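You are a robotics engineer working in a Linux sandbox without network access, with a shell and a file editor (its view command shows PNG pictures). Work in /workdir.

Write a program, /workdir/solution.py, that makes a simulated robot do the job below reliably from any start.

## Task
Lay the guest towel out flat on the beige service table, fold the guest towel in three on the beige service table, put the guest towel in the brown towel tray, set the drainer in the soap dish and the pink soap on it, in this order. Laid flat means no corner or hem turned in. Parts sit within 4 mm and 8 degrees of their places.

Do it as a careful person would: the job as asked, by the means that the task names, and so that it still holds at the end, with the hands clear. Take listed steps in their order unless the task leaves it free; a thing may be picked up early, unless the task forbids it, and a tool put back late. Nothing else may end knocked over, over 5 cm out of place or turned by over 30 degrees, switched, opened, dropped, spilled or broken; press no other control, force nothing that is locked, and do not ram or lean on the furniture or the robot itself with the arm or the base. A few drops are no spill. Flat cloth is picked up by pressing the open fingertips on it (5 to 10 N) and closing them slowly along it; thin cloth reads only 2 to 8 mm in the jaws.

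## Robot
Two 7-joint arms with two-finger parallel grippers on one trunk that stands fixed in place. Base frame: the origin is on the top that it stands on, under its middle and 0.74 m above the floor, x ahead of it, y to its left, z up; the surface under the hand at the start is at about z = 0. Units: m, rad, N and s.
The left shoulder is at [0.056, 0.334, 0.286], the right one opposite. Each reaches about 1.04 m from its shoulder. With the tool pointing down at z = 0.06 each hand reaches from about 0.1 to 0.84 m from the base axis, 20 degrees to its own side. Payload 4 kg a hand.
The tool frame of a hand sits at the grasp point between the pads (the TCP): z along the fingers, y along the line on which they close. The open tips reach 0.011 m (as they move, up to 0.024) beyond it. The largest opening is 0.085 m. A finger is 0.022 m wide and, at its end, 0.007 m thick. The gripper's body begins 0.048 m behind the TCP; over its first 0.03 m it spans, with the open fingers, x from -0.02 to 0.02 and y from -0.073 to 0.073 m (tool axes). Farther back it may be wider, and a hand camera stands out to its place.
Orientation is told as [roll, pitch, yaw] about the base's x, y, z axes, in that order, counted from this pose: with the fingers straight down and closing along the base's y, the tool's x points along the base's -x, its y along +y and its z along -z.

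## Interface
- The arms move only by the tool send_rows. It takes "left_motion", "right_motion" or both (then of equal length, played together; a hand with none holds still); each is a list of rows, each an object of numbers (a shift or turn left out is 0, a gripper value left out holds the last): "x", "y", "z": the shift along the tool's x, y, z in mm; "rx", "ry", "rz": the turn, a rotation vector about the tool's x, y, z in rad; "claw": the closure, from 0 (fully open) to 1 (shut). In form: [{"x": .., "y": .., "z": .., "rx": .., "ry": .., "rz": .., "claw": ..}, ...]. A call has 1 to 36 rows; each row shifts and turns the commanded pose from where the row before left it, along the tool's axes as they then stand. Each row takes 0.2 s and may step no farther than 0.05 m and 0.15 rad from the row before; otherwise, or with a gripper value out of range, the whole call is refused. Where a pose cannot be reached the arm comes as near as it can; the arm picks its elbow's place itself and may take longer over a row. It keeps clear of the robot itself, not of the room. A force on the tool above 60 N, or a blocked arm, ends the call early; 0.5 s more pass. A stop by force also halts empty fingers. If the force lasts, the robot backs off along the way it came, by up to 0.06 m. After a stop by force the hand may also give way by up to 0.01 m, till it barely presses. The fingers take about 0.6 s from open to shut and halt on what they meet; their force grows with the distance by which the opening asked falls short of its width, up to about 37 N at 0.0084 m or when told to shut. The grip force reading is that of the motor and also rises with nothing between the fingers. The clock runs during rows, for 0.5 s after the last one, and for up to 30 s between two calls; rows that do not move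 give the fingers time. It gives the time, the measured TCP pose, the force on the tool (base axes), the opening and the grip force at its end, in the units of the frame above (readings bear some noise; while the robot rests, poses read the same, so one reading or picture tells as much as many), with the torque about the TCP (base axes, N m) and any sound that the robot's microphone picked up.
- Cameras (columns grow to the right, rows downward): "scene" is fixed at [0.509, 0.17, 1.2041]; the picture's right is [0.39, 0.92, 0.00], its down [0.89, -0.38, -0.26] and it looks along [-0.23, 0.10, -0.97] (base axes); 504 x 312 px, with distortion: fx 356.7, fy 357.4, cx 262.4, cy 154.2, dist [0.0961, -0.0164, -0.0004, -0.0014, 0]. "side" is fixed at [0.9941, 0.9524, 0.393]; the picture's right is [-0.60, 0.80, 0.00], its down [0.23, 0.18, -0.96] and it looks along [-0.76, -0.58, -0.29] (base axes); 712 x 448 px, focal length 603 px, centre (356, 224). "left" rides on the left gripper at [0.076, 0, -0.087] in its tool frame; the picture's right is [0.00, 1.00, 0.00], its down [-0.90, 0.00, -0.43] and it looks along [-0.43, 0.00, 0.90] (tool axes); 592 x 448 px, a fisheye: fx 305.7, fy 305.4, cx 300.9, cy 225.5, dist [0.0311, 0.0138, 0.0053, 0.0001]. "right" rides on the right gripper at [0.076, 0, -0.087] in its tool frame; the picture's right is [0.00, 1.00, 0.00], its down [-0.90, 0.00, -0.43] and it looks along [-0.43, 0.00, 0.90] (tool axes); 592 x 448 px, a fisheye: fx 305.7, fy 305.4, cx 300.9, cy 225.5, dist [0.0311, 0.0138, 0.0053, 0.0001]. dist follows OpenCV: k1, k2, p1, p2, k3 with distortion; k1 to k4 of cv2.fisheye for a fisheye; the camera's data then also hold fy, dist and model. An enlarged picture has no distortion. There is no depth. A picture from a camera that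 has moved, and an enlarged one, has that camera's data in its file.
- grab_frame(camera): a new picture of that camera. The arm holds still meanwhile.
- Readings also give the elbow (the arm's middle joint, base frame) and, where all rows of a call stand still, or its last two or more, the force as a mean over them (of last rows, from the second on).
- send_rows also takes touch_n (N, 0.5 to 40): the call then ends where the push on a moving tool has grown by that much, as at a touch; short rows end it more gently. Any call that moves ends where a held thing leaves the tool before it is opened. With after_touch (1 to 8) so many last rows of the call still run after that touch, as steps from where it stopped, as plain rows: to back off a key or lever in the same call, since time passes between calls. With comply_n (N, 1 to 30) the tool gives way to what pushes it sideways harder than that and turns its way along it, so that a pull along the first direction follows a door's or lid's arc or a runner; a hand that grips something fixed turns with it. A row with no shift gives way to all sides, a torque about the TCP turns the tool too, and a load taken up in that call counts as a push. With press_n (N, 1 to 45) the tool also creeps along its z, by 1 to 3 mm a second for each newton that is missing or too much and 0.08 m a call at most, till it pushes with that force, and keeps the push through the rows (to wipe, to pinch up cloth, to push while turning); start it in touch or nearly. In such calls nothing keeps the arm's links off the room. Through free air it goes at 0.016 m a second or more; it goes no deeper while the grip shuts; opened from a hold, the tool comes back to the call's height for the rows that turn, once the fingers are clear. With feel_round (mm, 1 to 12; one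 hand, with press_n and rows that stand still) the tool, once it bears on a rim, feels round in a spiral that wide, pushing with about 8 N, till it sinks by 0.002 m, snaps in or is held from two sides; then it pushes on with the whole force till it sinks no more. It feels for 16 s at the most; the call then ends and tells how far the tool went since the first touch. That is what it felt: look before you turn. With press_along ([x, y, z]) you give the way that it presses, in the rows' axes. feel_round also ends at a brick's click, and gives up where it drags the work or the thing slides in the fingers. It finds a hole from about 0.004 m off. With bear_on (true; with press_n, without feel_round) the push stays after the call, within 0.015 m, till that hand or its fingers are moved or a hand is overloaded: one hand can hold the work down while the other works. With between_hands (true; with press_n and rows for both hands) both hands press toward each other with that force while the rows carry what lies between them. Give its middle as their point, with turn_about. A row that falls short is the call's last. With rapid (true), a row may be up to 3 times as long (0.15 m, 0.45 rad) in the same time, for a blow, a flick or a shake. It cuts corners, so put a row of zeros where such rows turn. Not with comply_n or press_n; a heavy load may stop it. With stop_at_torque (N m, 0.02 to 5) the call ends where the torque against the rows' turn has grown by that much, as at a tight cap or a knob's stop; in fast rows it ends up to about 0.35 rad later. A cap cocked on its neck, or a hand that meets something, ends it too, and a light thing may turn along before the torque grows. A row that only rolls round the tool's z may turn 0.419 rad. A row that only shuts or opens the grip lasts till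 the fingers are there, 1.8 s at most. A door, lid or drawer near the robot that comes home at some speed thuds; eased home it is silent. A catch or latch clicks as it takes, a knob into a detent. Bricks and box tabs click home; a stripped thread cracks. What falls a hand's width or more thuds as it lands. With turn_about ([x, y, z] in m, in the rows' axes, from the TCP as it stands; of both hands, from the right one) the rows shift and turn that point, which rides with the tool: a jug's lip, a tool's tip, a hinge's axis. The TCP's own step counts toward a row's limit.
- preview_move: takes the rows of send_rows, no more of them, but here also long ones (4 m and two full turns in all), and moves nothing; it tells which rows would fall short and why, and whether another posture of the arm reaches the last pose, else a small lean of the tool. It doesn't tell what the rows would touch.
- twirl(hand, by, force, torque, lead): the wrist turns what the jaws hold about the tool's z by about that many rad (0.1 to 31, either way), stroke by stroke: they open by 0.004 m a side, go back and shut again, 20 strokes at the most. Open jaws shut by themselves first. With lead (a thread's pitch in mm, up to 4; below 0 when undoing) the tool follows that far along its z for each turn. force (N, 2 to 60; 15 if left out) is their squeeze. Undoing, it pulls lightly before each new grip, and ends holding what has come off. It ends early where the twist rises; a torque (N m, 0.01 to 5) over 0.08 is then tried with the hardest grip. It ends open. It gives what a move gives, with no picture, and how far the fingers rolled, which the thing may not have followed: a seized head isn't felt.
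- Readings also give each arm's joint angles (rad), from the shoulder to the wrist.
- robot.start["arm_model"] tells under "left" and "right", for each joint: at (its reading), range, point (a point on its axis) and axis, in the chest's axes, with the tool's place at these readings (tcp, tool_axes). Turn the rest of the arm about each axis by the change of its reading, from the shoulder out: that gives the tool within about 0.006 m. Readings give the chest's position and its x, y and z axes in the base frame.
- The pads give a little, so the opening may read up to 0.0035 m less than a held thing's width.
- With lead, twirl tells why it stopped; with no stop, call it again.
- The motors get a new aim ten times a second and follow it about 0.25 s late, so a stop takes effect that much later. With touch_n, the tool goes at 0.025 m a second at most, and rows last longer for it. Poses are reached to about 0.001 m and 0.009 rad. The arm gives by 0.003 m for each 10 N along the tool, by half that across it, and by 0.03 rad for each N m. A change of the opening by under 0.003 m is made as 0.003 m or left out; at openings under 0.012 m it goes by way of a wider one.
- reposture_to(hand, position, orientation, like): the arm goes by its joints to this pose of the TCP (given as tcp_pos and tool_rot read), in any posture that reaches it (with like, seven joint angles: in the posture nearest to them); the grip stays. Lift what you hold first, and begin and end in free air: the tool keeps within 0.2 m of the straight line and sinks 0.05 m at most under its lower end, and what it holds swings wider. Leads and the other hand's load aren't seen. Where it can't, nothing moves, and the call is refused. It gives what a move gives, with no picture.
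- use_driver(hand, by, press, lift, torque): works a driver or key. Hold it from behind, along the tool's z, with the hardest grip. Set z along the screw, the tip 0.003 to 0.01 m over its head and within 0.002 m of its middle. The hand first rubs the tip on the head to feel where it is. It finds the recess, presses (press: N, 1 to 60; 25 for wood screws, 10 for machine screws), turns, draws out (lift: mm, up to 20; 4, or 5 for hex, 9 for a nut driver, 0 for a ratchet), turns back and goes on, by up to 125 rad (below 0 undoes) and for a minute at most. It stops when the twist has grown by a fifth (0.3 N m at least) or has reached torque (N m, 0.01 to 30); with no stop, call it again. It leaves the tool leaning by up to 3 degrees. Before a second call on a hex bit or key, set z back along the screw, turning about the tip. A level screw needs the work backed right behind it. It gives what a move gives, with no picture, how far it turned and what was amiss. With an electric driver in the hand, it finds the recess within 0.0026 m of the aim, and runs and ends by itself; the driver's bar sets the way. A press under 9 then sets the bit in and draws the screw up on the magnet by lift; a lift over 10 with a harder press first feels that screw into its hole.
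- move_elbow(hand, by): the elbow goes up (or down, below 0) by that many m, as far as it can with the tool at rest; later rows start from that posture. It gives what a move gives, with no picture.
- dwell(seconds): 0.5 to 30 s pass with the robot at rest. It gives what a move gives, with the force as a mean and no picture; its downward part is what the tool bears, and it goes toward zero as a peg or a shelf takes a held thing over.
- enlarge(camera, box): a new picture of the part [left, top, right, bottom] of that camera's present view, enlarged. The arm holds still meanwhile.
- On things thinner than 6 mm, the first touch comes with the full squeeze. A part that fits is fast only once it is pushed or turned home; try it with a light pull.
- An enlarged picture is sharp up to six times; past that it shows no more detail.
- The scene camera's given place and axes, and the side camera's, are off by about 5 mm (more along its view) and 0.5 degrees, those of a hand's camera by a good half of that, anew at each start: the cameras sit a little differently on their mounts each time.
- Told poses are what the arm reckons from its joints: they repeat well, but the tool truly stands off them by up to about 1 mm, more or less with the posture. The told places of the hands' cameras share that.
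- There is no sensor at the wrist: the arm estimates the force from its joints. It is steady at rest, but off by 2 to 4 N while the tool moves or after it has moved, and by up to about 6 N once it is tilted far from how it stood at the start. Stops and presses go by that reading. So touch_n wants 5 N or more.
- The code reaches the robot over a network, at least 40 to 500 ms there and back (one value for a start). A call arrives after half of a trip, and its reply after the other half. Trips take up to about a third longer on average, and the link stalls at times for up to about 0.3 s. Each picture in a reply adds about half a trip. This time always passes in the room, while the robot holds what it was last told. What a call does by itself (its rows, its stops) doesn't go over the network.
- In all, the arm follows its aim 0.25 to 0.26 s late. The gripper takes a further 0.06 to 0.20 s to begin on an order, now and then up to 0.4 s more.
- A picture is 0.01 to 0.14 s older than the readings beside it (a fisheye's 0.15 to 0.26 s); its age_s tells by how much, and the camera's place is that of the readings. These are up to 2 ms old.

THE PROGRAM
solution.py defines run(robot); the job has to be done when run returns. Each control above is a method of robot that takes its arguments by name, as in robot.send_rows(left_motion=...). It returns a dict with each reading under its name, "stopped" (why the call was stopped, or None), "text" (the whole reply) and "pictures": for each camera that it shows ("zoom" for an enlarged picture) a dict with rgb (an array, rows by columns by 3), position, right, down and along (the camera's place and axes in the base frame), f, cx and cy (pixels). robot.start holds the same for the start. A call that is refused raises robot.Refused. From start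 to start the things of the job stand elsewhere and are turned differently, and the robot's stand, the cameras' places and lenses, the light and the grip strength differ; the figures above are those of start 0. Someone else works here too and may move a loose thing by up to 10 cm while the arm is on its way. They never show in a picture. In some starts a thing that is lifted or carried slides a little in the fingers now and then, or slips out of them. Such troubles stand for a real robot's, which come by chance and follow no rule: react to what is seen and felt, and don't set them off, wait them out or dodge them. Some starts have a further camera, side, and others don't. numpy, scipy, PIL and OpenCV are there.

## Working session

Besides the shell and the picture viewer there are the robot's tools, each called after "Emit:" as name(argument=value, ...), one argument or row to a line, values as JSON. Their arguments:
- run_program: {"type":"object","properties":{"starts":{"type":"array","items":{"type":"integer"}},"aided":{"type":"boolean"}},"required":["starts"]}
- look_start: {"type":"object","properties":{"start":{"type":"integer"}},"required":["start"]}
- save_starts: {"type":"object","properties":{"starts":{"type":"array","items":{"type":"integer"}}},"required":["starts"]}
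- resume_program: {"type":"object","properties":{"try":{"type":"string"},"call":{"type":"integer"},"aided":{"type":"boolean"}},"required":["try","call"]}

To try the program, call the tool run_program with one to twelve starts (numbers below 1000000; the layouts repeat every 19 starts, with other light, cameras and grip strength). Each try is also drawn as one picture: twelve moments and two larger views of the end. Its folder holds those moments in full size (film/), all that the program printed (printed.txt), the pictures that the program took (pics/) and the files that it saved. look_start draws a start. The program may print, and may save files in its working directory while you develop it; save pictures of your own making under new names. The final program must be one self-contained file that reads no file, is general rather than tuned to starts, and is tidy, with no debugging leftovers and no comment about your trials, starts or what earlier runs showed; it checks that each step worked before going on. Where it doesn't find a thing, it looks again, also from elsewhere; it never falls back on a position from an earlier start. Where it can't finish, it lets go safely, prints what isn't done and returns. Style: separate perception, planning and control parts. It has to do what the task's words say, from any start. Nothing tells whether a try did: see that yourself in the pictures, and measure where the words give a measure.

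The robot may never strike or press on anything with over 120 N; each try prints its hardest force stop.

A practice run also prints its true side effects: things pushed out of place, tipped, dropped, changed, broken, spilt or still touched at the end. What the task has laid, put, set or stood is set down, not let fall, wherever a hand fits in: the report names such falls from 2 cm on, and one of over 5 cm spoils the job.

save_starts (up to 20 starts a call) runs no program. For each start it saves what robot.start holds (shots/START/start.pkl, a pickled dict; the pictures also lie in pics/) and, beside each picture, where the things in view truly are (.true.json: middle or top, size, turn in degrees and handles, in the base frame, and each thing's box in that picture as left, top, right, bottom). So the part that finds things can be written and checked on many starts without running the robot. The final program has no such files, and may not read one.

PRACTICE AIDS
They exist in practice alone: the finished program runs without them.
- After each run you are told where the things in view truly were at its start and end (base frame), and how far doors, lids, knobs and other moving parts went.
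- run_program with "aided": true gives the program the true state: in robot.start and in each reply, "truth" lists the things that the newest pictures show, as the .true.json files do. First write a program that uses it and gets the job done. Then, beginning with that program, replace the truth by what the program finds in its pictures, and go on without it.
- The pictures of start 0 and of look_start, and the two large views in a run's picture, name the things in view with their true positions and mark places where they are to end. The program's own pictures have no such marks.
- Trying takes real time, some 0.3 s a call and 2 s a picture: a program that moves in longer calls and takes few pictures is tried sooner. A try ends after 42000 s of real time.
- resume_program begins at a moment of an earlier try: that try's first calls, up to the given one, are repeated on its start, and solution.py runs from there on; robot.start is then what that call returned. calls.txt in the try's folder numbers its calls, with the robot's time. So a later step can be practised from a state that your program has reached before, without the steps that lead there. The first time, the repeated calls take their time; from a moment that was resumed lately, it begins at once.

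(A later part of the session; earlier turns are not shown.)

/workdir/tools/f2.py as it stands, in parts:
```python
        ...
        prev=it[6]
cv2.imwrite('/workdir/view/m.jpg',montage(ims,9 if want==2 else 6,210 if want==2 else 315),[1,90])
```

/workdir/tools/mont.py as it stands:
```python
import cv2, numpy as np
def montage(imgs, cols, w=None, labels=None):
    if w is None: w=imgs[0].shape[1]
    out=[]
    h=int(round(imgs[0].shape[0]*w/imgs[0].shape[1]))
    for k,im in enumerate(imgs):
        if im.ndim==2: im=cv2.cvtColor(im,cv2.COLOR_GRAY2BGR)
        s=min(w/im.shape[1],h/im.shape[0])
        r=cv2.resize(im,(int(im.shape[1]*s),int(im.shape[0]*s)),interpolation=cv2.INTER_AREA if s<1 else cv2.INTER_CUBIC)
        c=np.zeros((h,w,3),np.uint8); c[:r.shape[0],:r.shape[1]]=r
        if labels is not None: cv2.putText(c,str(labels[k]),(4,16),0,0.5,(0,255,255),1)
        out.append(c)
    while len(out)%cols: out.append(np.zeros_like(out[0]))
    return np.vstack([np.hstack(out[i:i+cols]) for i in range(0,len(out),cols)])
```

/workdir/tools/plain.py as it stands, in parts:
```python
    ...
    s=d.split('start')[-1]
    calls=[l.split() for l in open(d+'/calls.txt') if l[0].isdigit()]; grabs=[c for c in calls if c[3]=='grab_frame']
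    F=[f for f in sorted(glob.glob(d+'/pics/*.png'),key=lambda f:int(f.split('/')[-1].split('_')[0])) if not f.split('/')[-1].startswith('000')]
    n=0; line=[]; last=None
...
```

View /workdir/view/a.jpg

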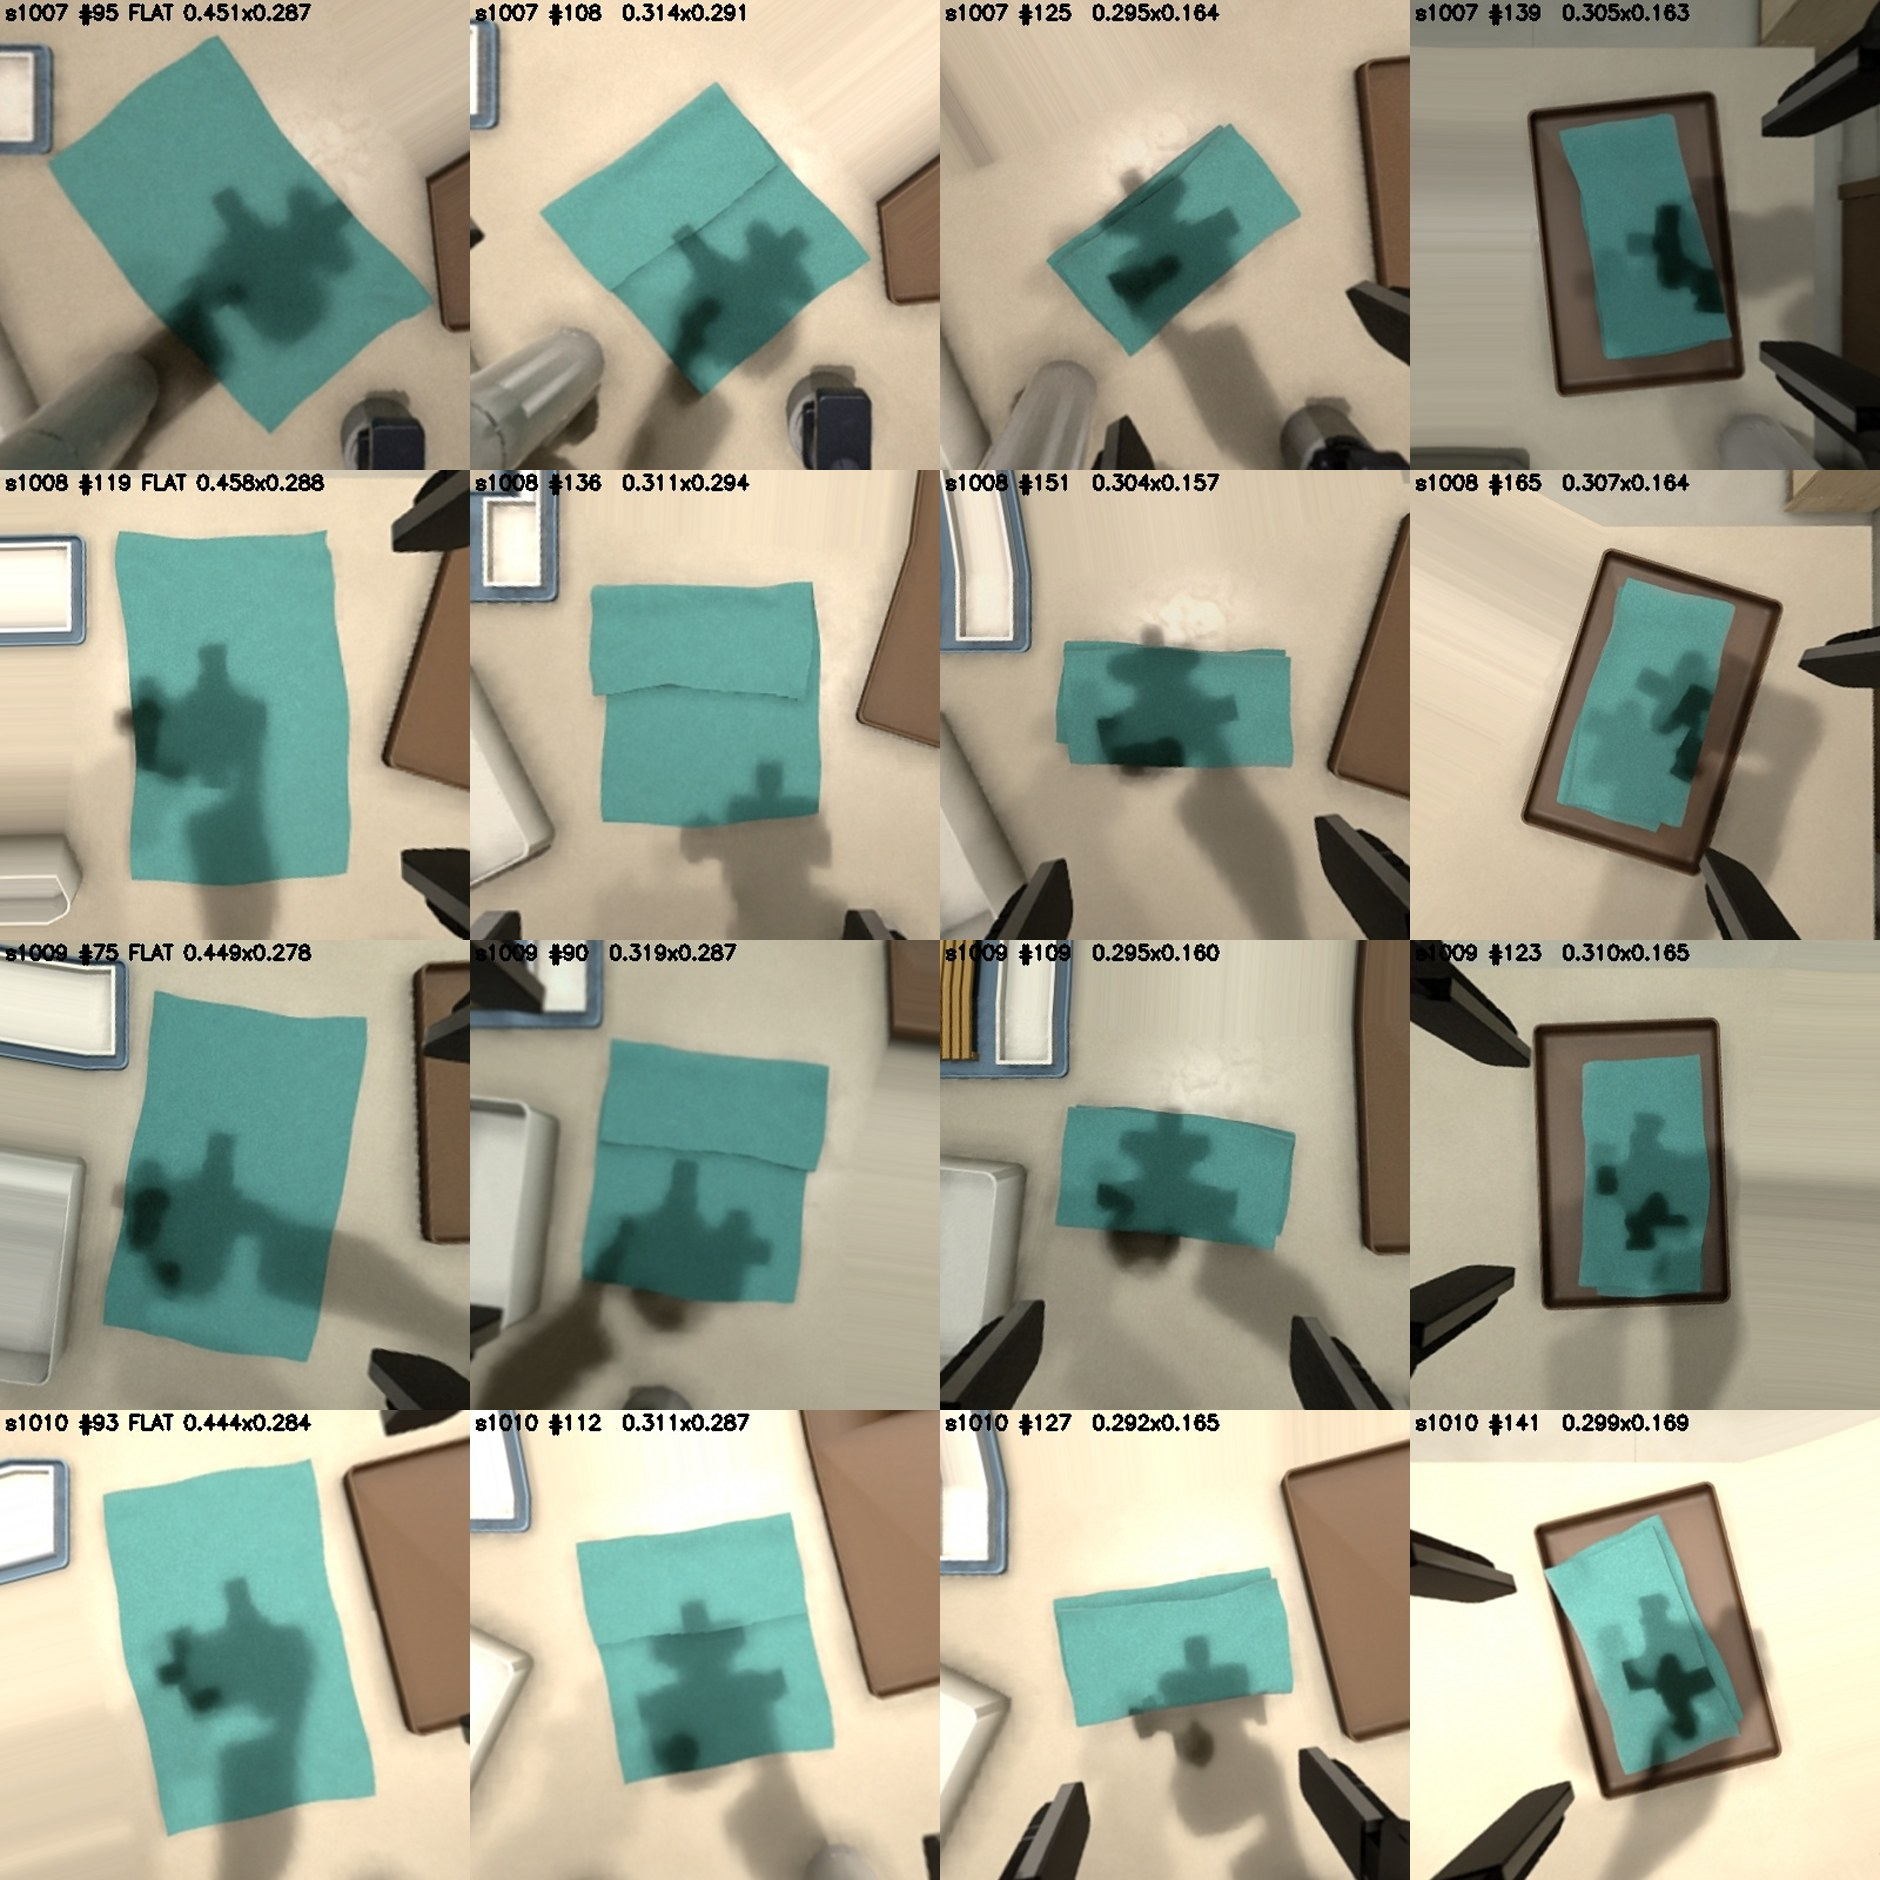

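View /workdir/view/b.jpg

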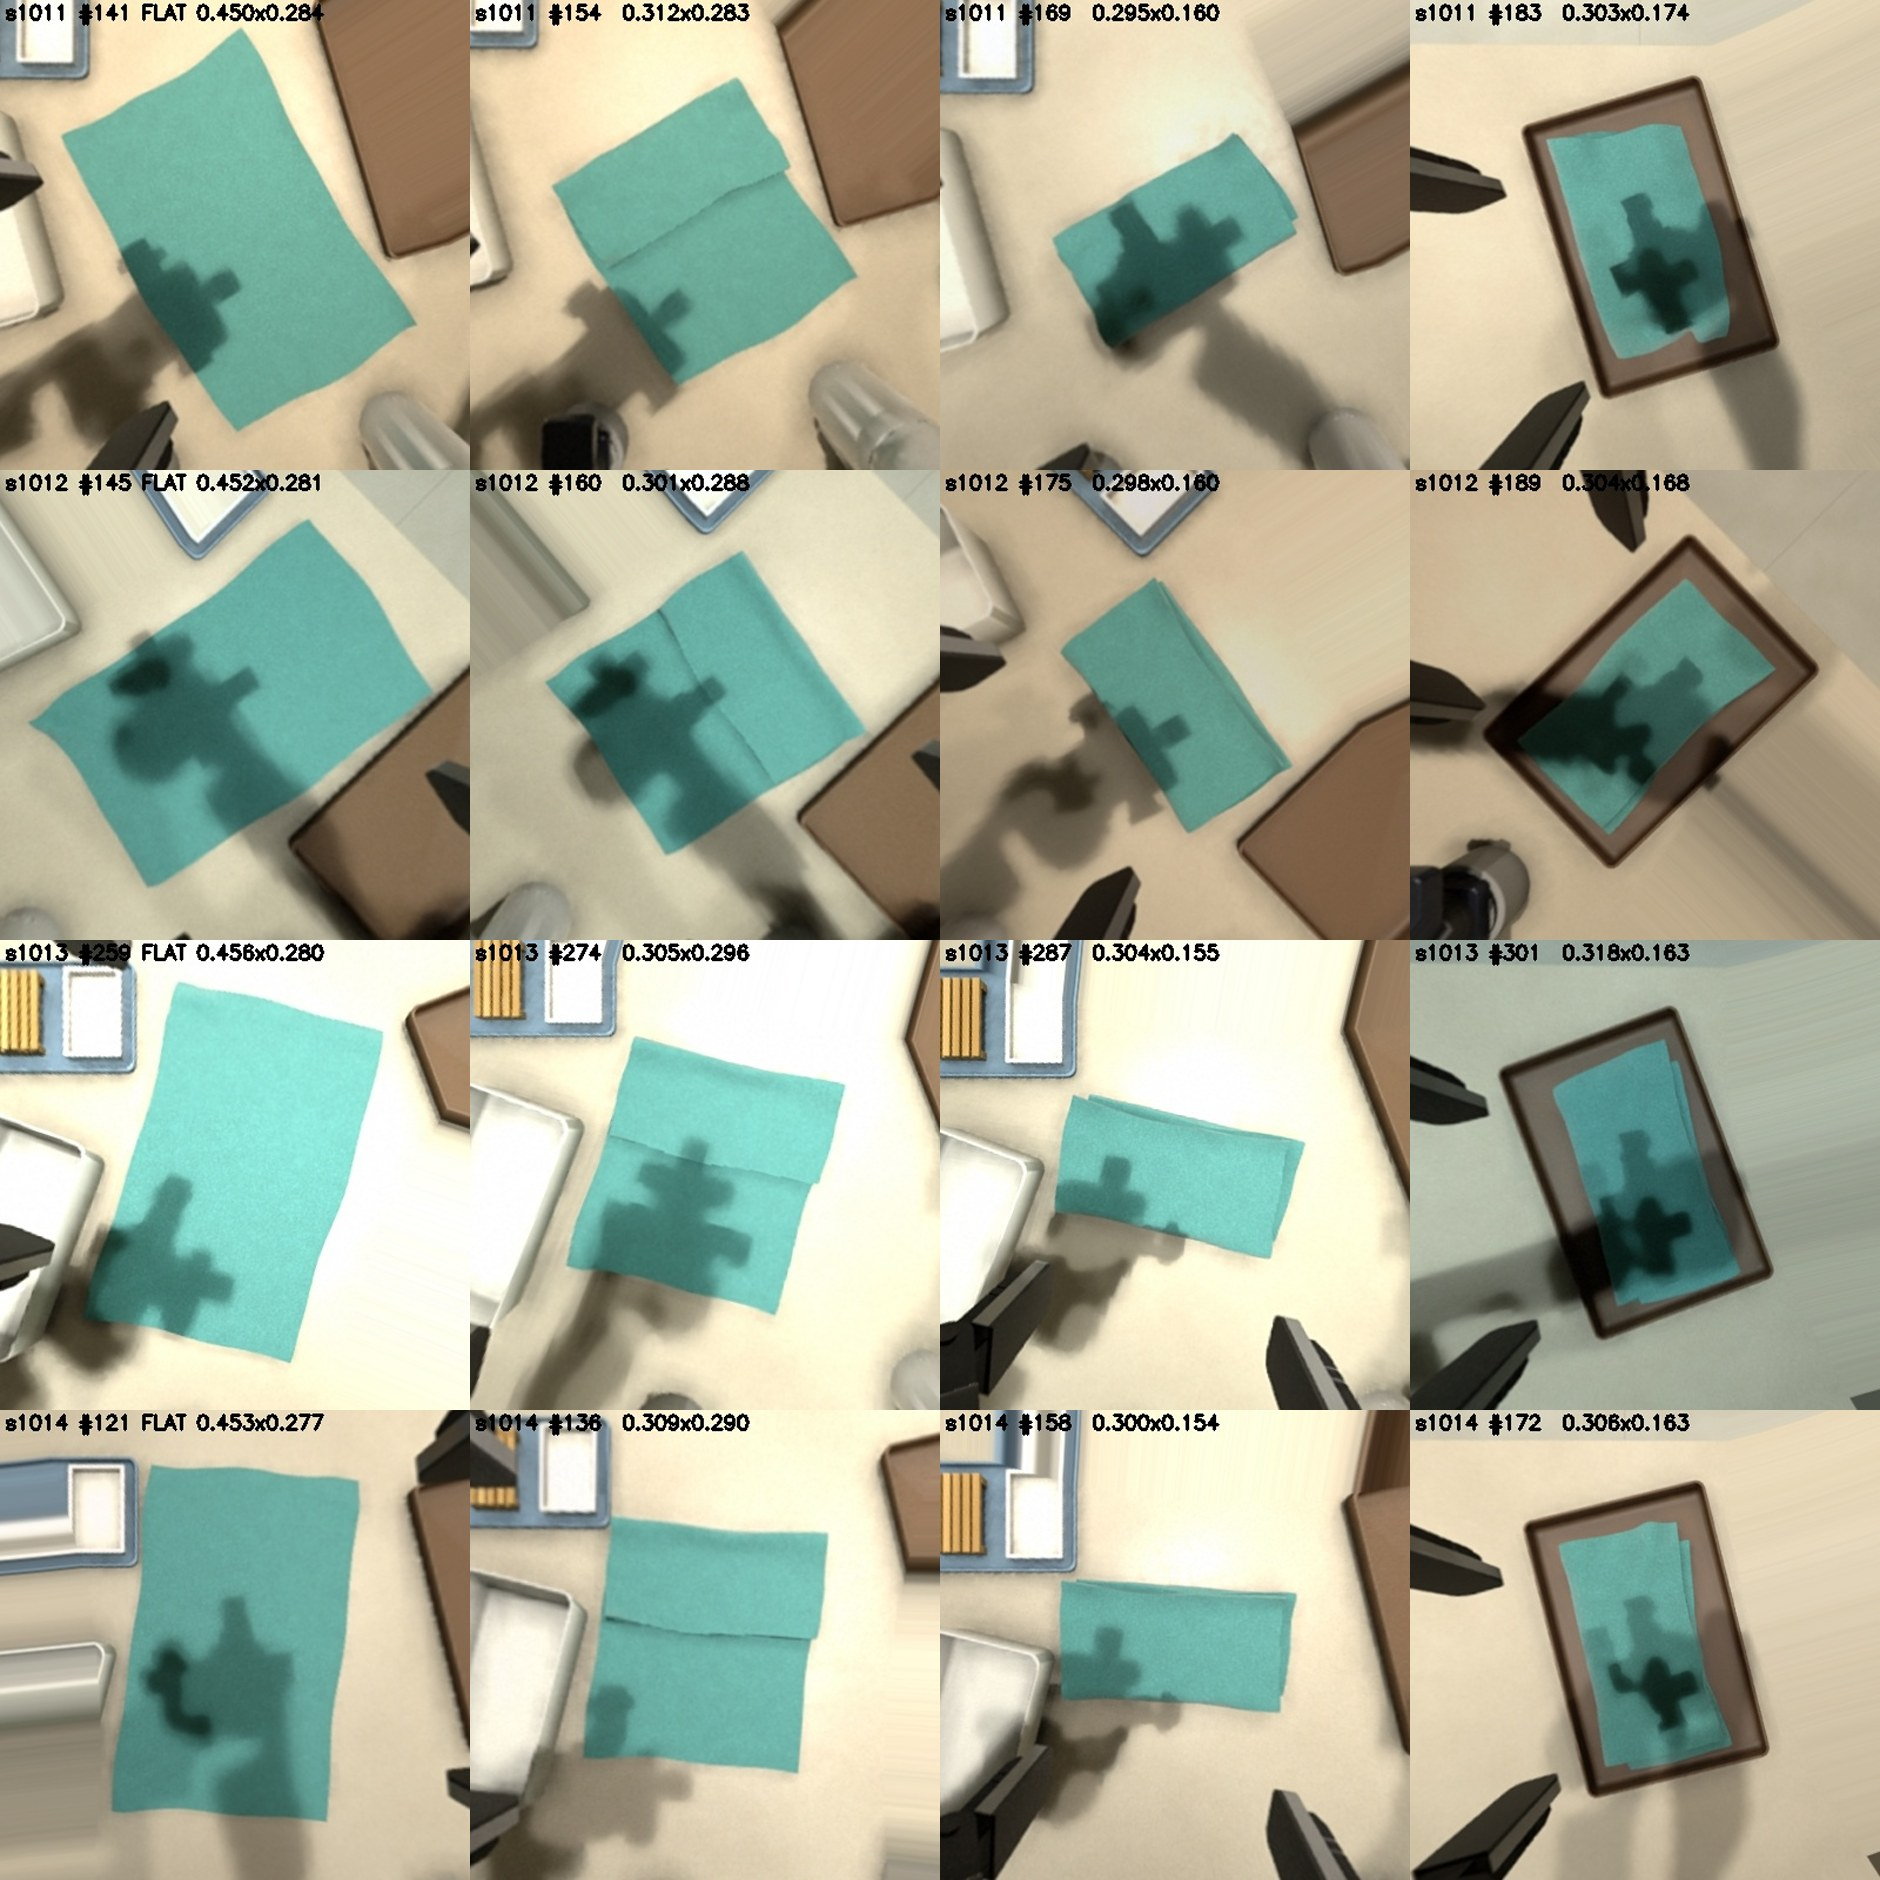

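View /workdir/view/c.jpg

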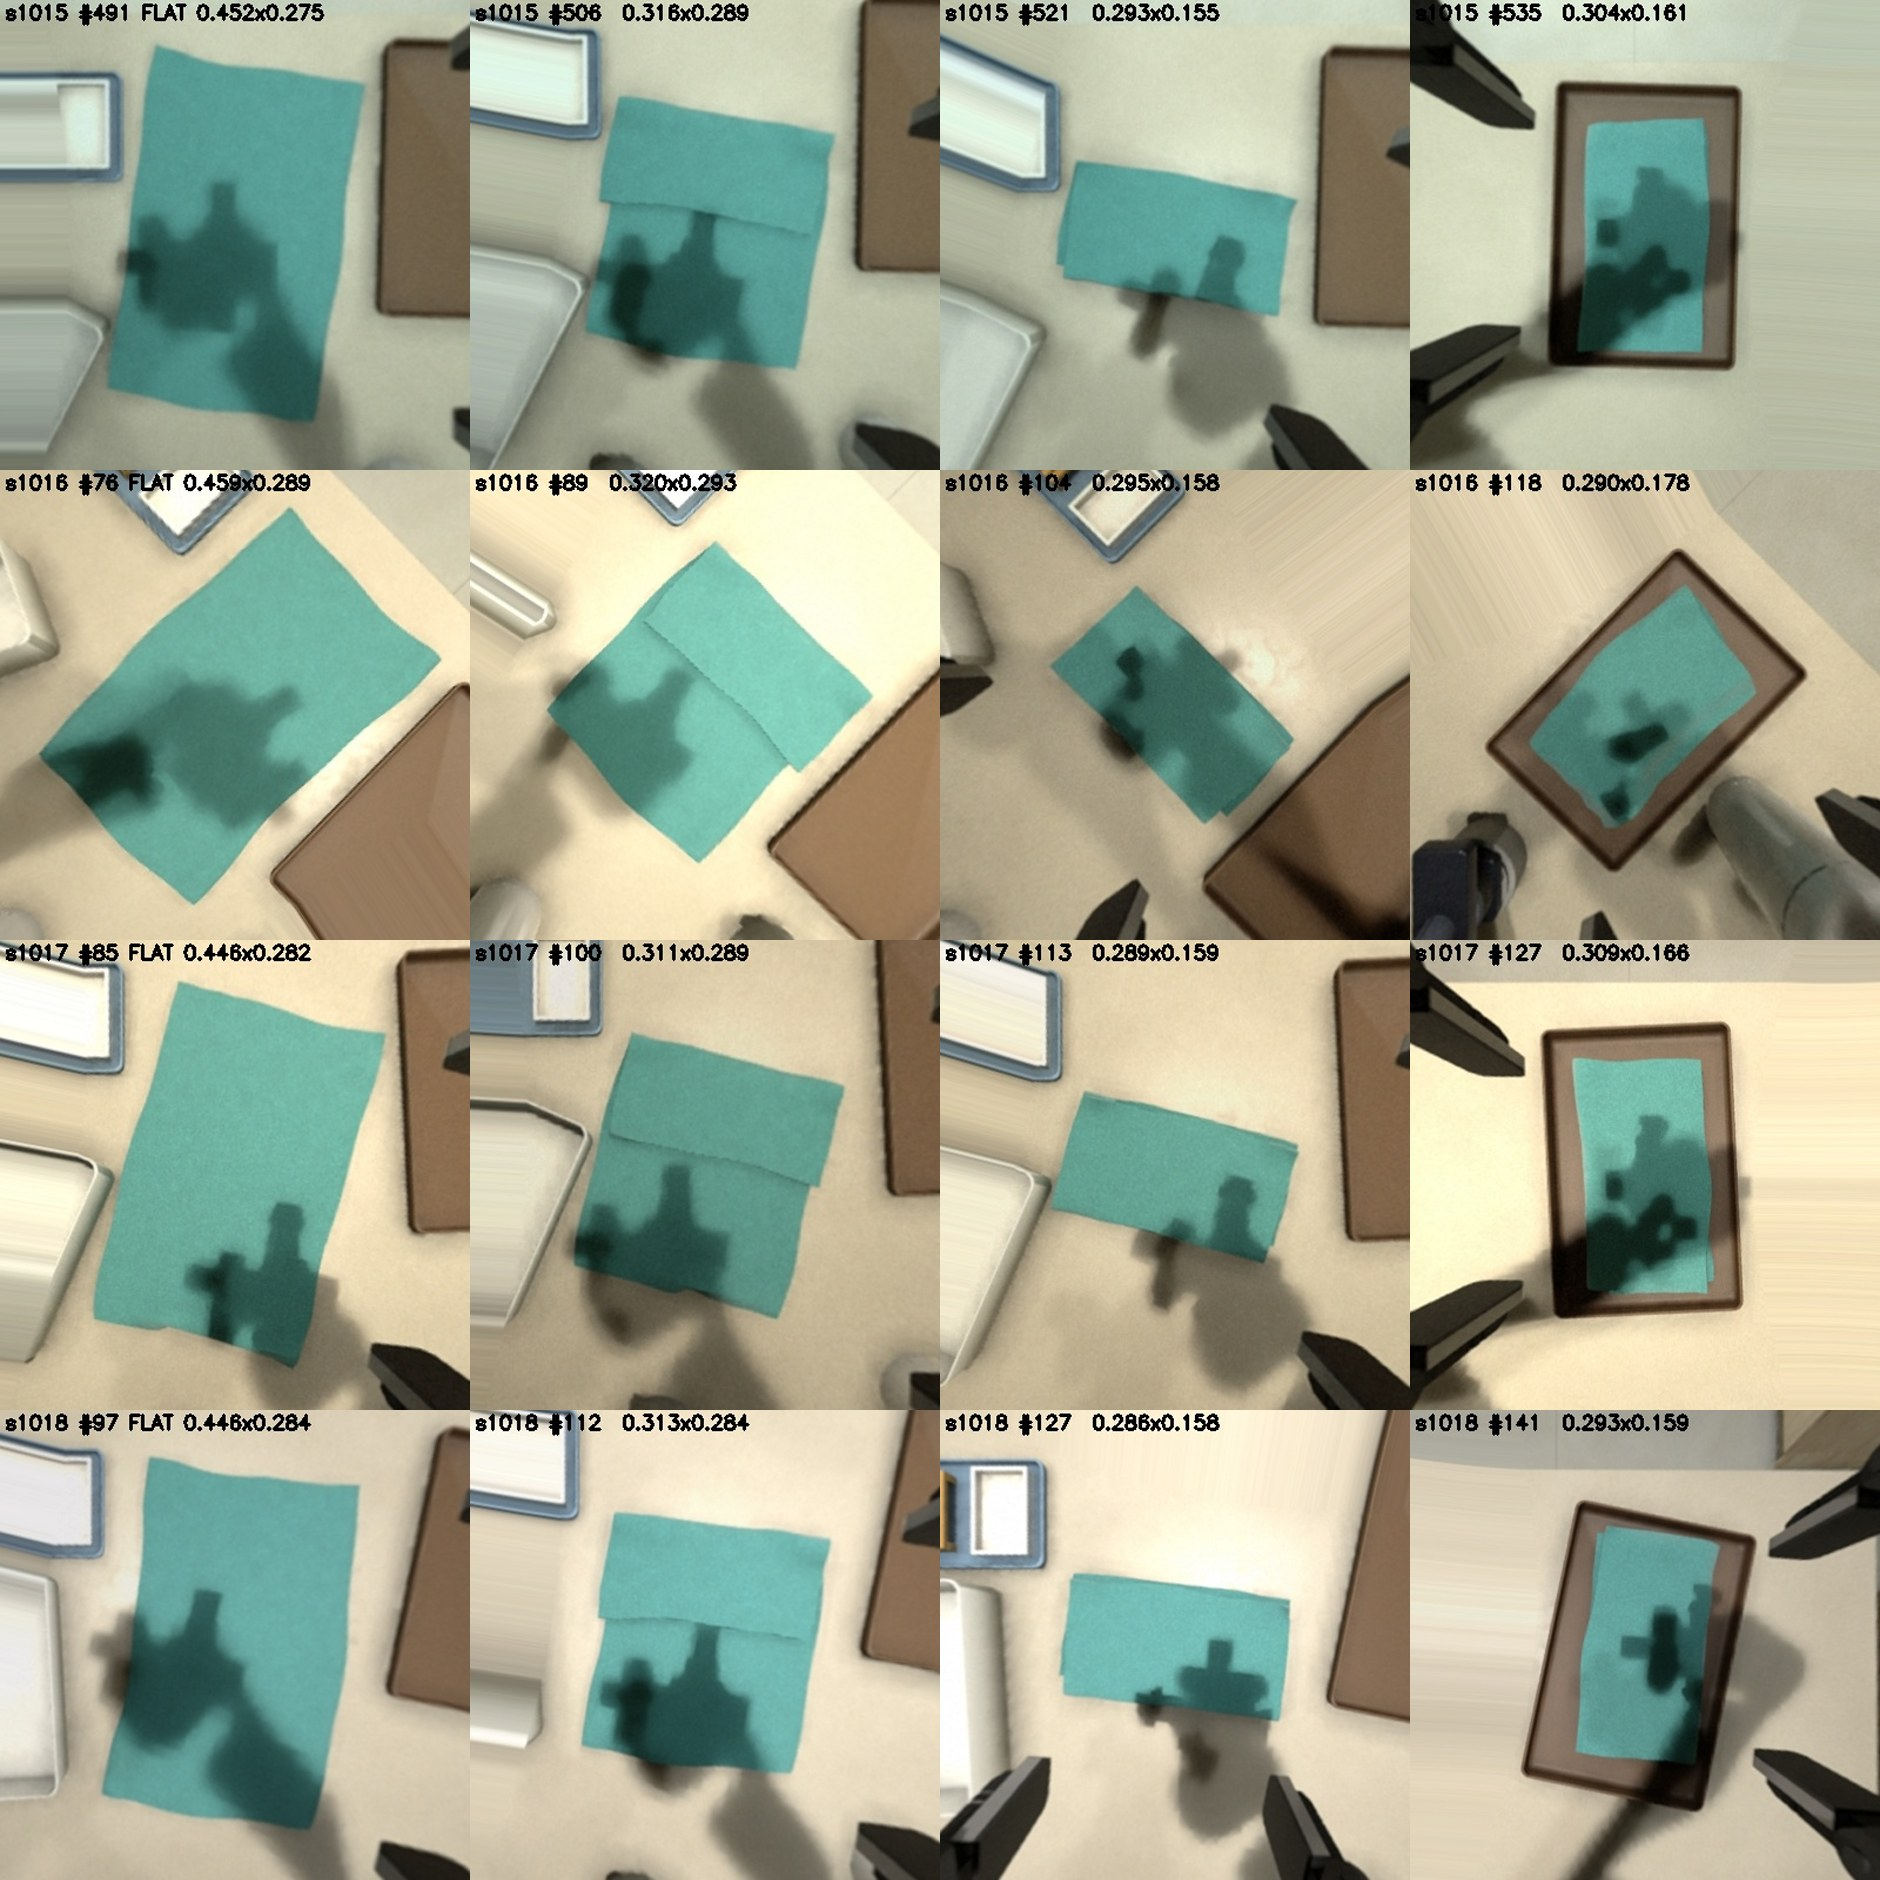

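```bash
cd /workdir; ls start0 start0/pics; python3 - <<'E'
import cv2
im=cv2.imread('/workdir/start0/pics/000_scene.png'); print(im.shape)
cv2.imwrite('/workdir/view/m.png',cv2.resize(im,None,fx=3,fy=3,interpolation=cv2.INTER_CUBIC))
E
```

```text
start0:
pics

start0/pics:
000_left.json
000_left.png
000_right.json
000_right.png
000_scene.json
000_scene.png
000_side.json
000_side.png
(312, 504, 3)
```

View /workdir/view/m.png

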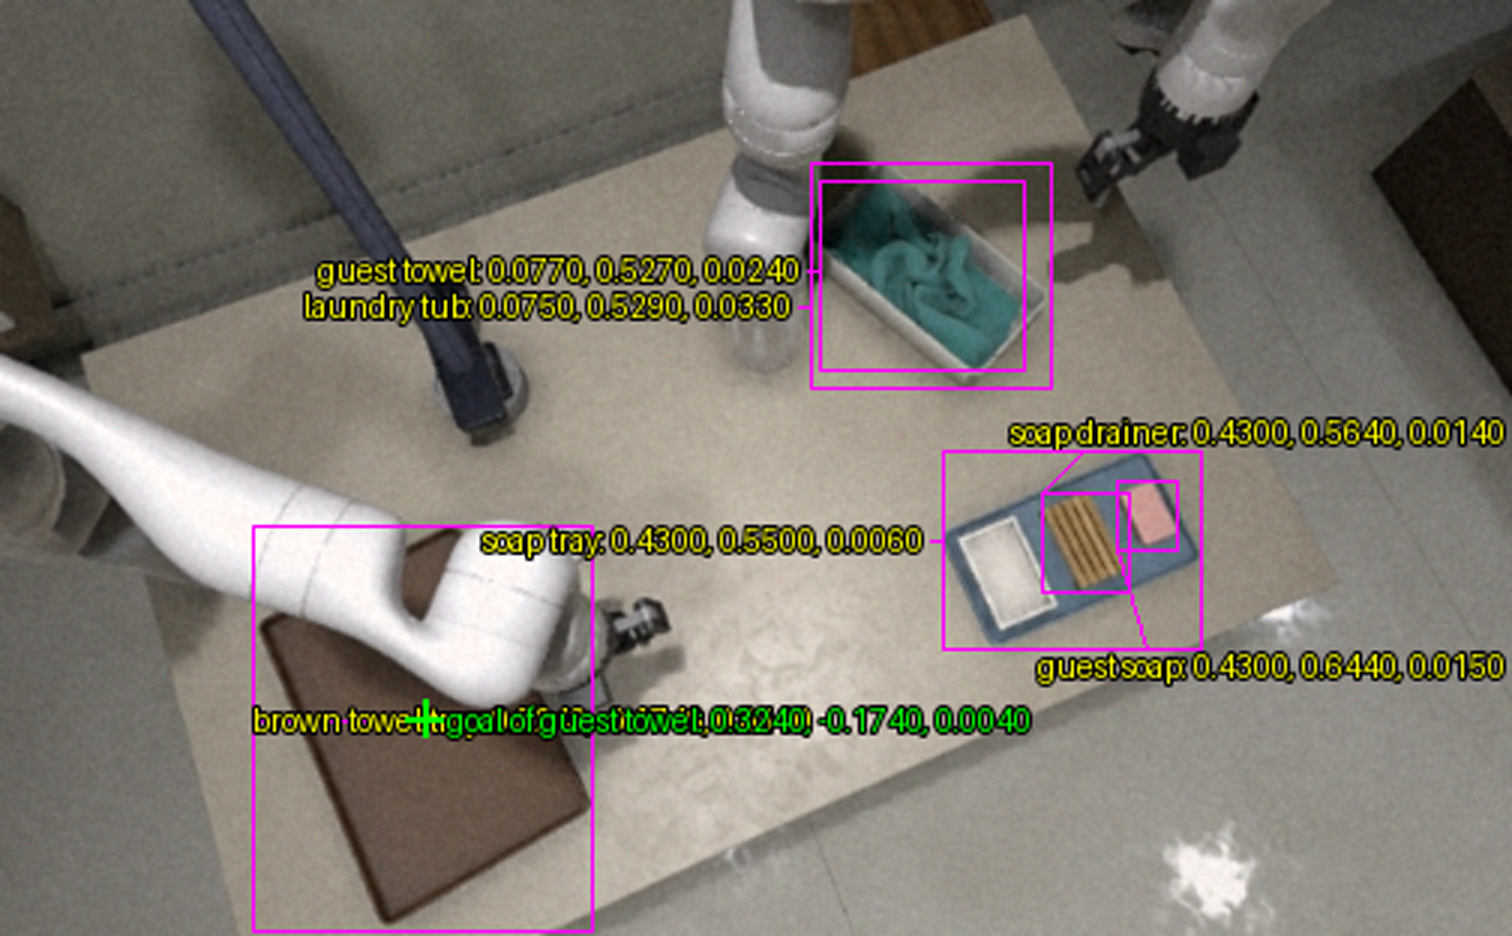

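View /workdir/runs/023_start1018/film.png

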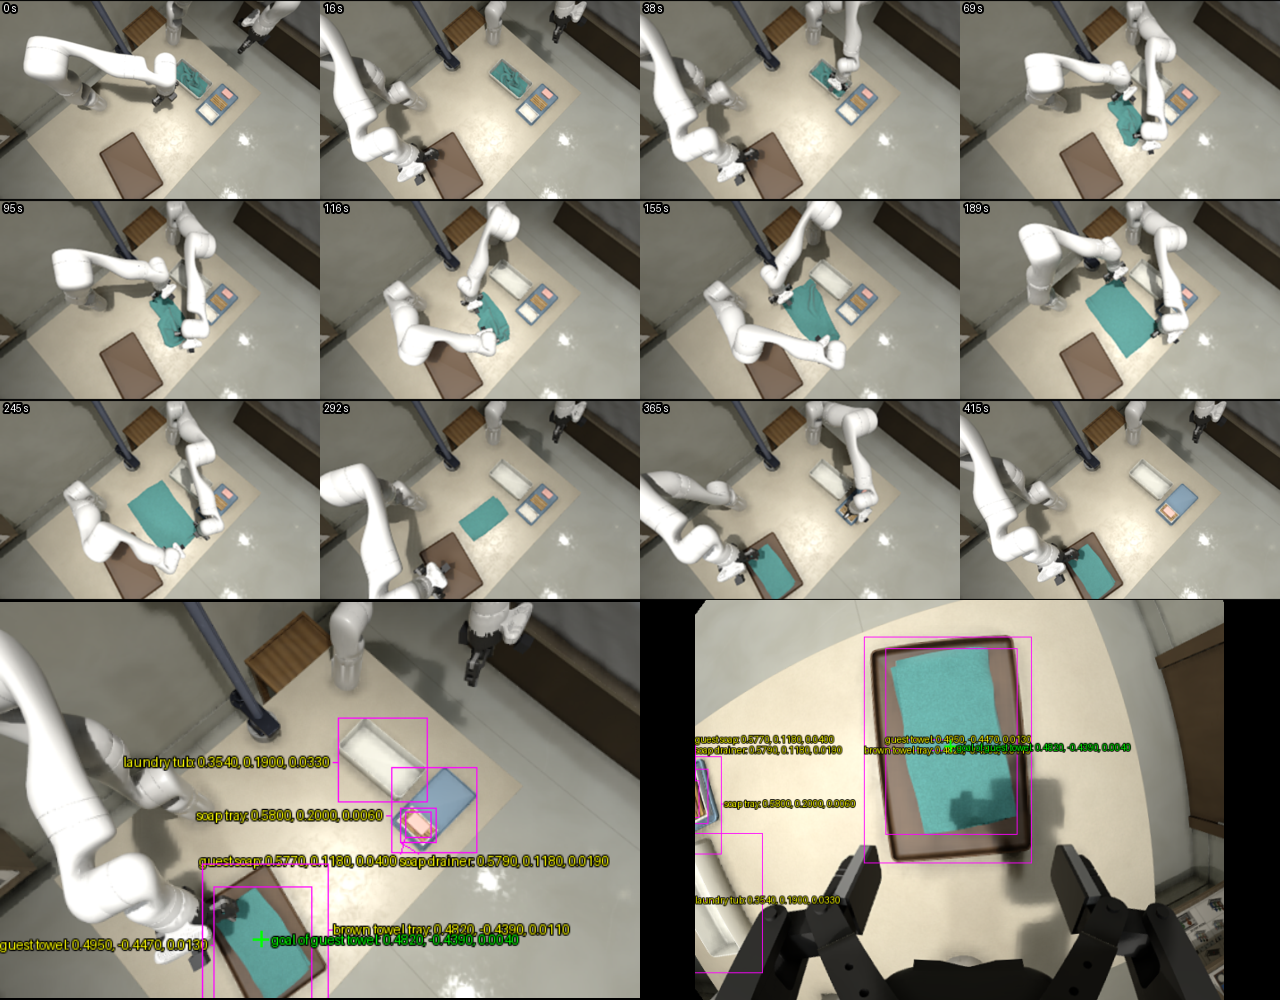

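```bash
cd /workdir; cat > tools/late.py <<'E'
# the hand pictures of a try from a call on
import sys,glob,os; sys.path.insert(0,os.path.dirname(__file__))
from mont import *
d=f'/workdir/runs/{int(sys.argv[1]):03d}_start{sys.argv[2]}'; a,b=int(sys.argv[3]),int(sys.argv[4])
calls=[l.split() for l in open(d+'/calls.txt') if l[0].isdigit()]; grabs=[c for c in calls if c[3]=='grab_frame']
F=[f for f in sorted(glob.glob(d+'/pics/*.png'),key=lambda f:int(f.split('/')[-1].split('_')[0])) if not f.split('/')[-1].startswith('000')]
ims=[]
for c,f in zip(grabs,F):
    if a<=int(c[0])<=b:
        im=cv2.imread(f); cv2.putText(im,f'#{c[0]} {os.path.basename(f)}',(4,24),0,0.8,(0,0,255),2); ims.append(im)
w=int(sys.argv[5]) if len(sys.argv)>5 else 310
cv2.imwrite('/workdir/view/m.jpg',montage(ims,1900//w,w),[1,88])
print(' '.join(f'{c[0]}{c[3][0]}' for c in calls if a<=int(c[0])<=b))
E
python3 tools/late.py 23 1013 303 399
```

```text
303g 304s 305g 306s 307g 308s 309g 310s 311g 312s 313g 314s 315g 316s 317g 318s 319g 320s 321g 322s 323g 324s 325g 326s 327g 328s 329g 330s 331g 332s 333s 334s 335r 336r 337s 338g 339s 340g 341s 342g 343s 344g 345s 346g 347s 348g 349s 350g 351s 352g 353s 354s 355g 356s 357s 358s 359s 360s 361s 362s 363s 364g 365s 366g 367s 368s 369g 370s 371s 372s 373s 374s 375s 376s 377s 378g 379s 380g 381s 382s 383g 384s 385s 386s 387s 388s 389s 390s 391s 392g 393s 394g 395s 396s 397s 398r 399r
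```

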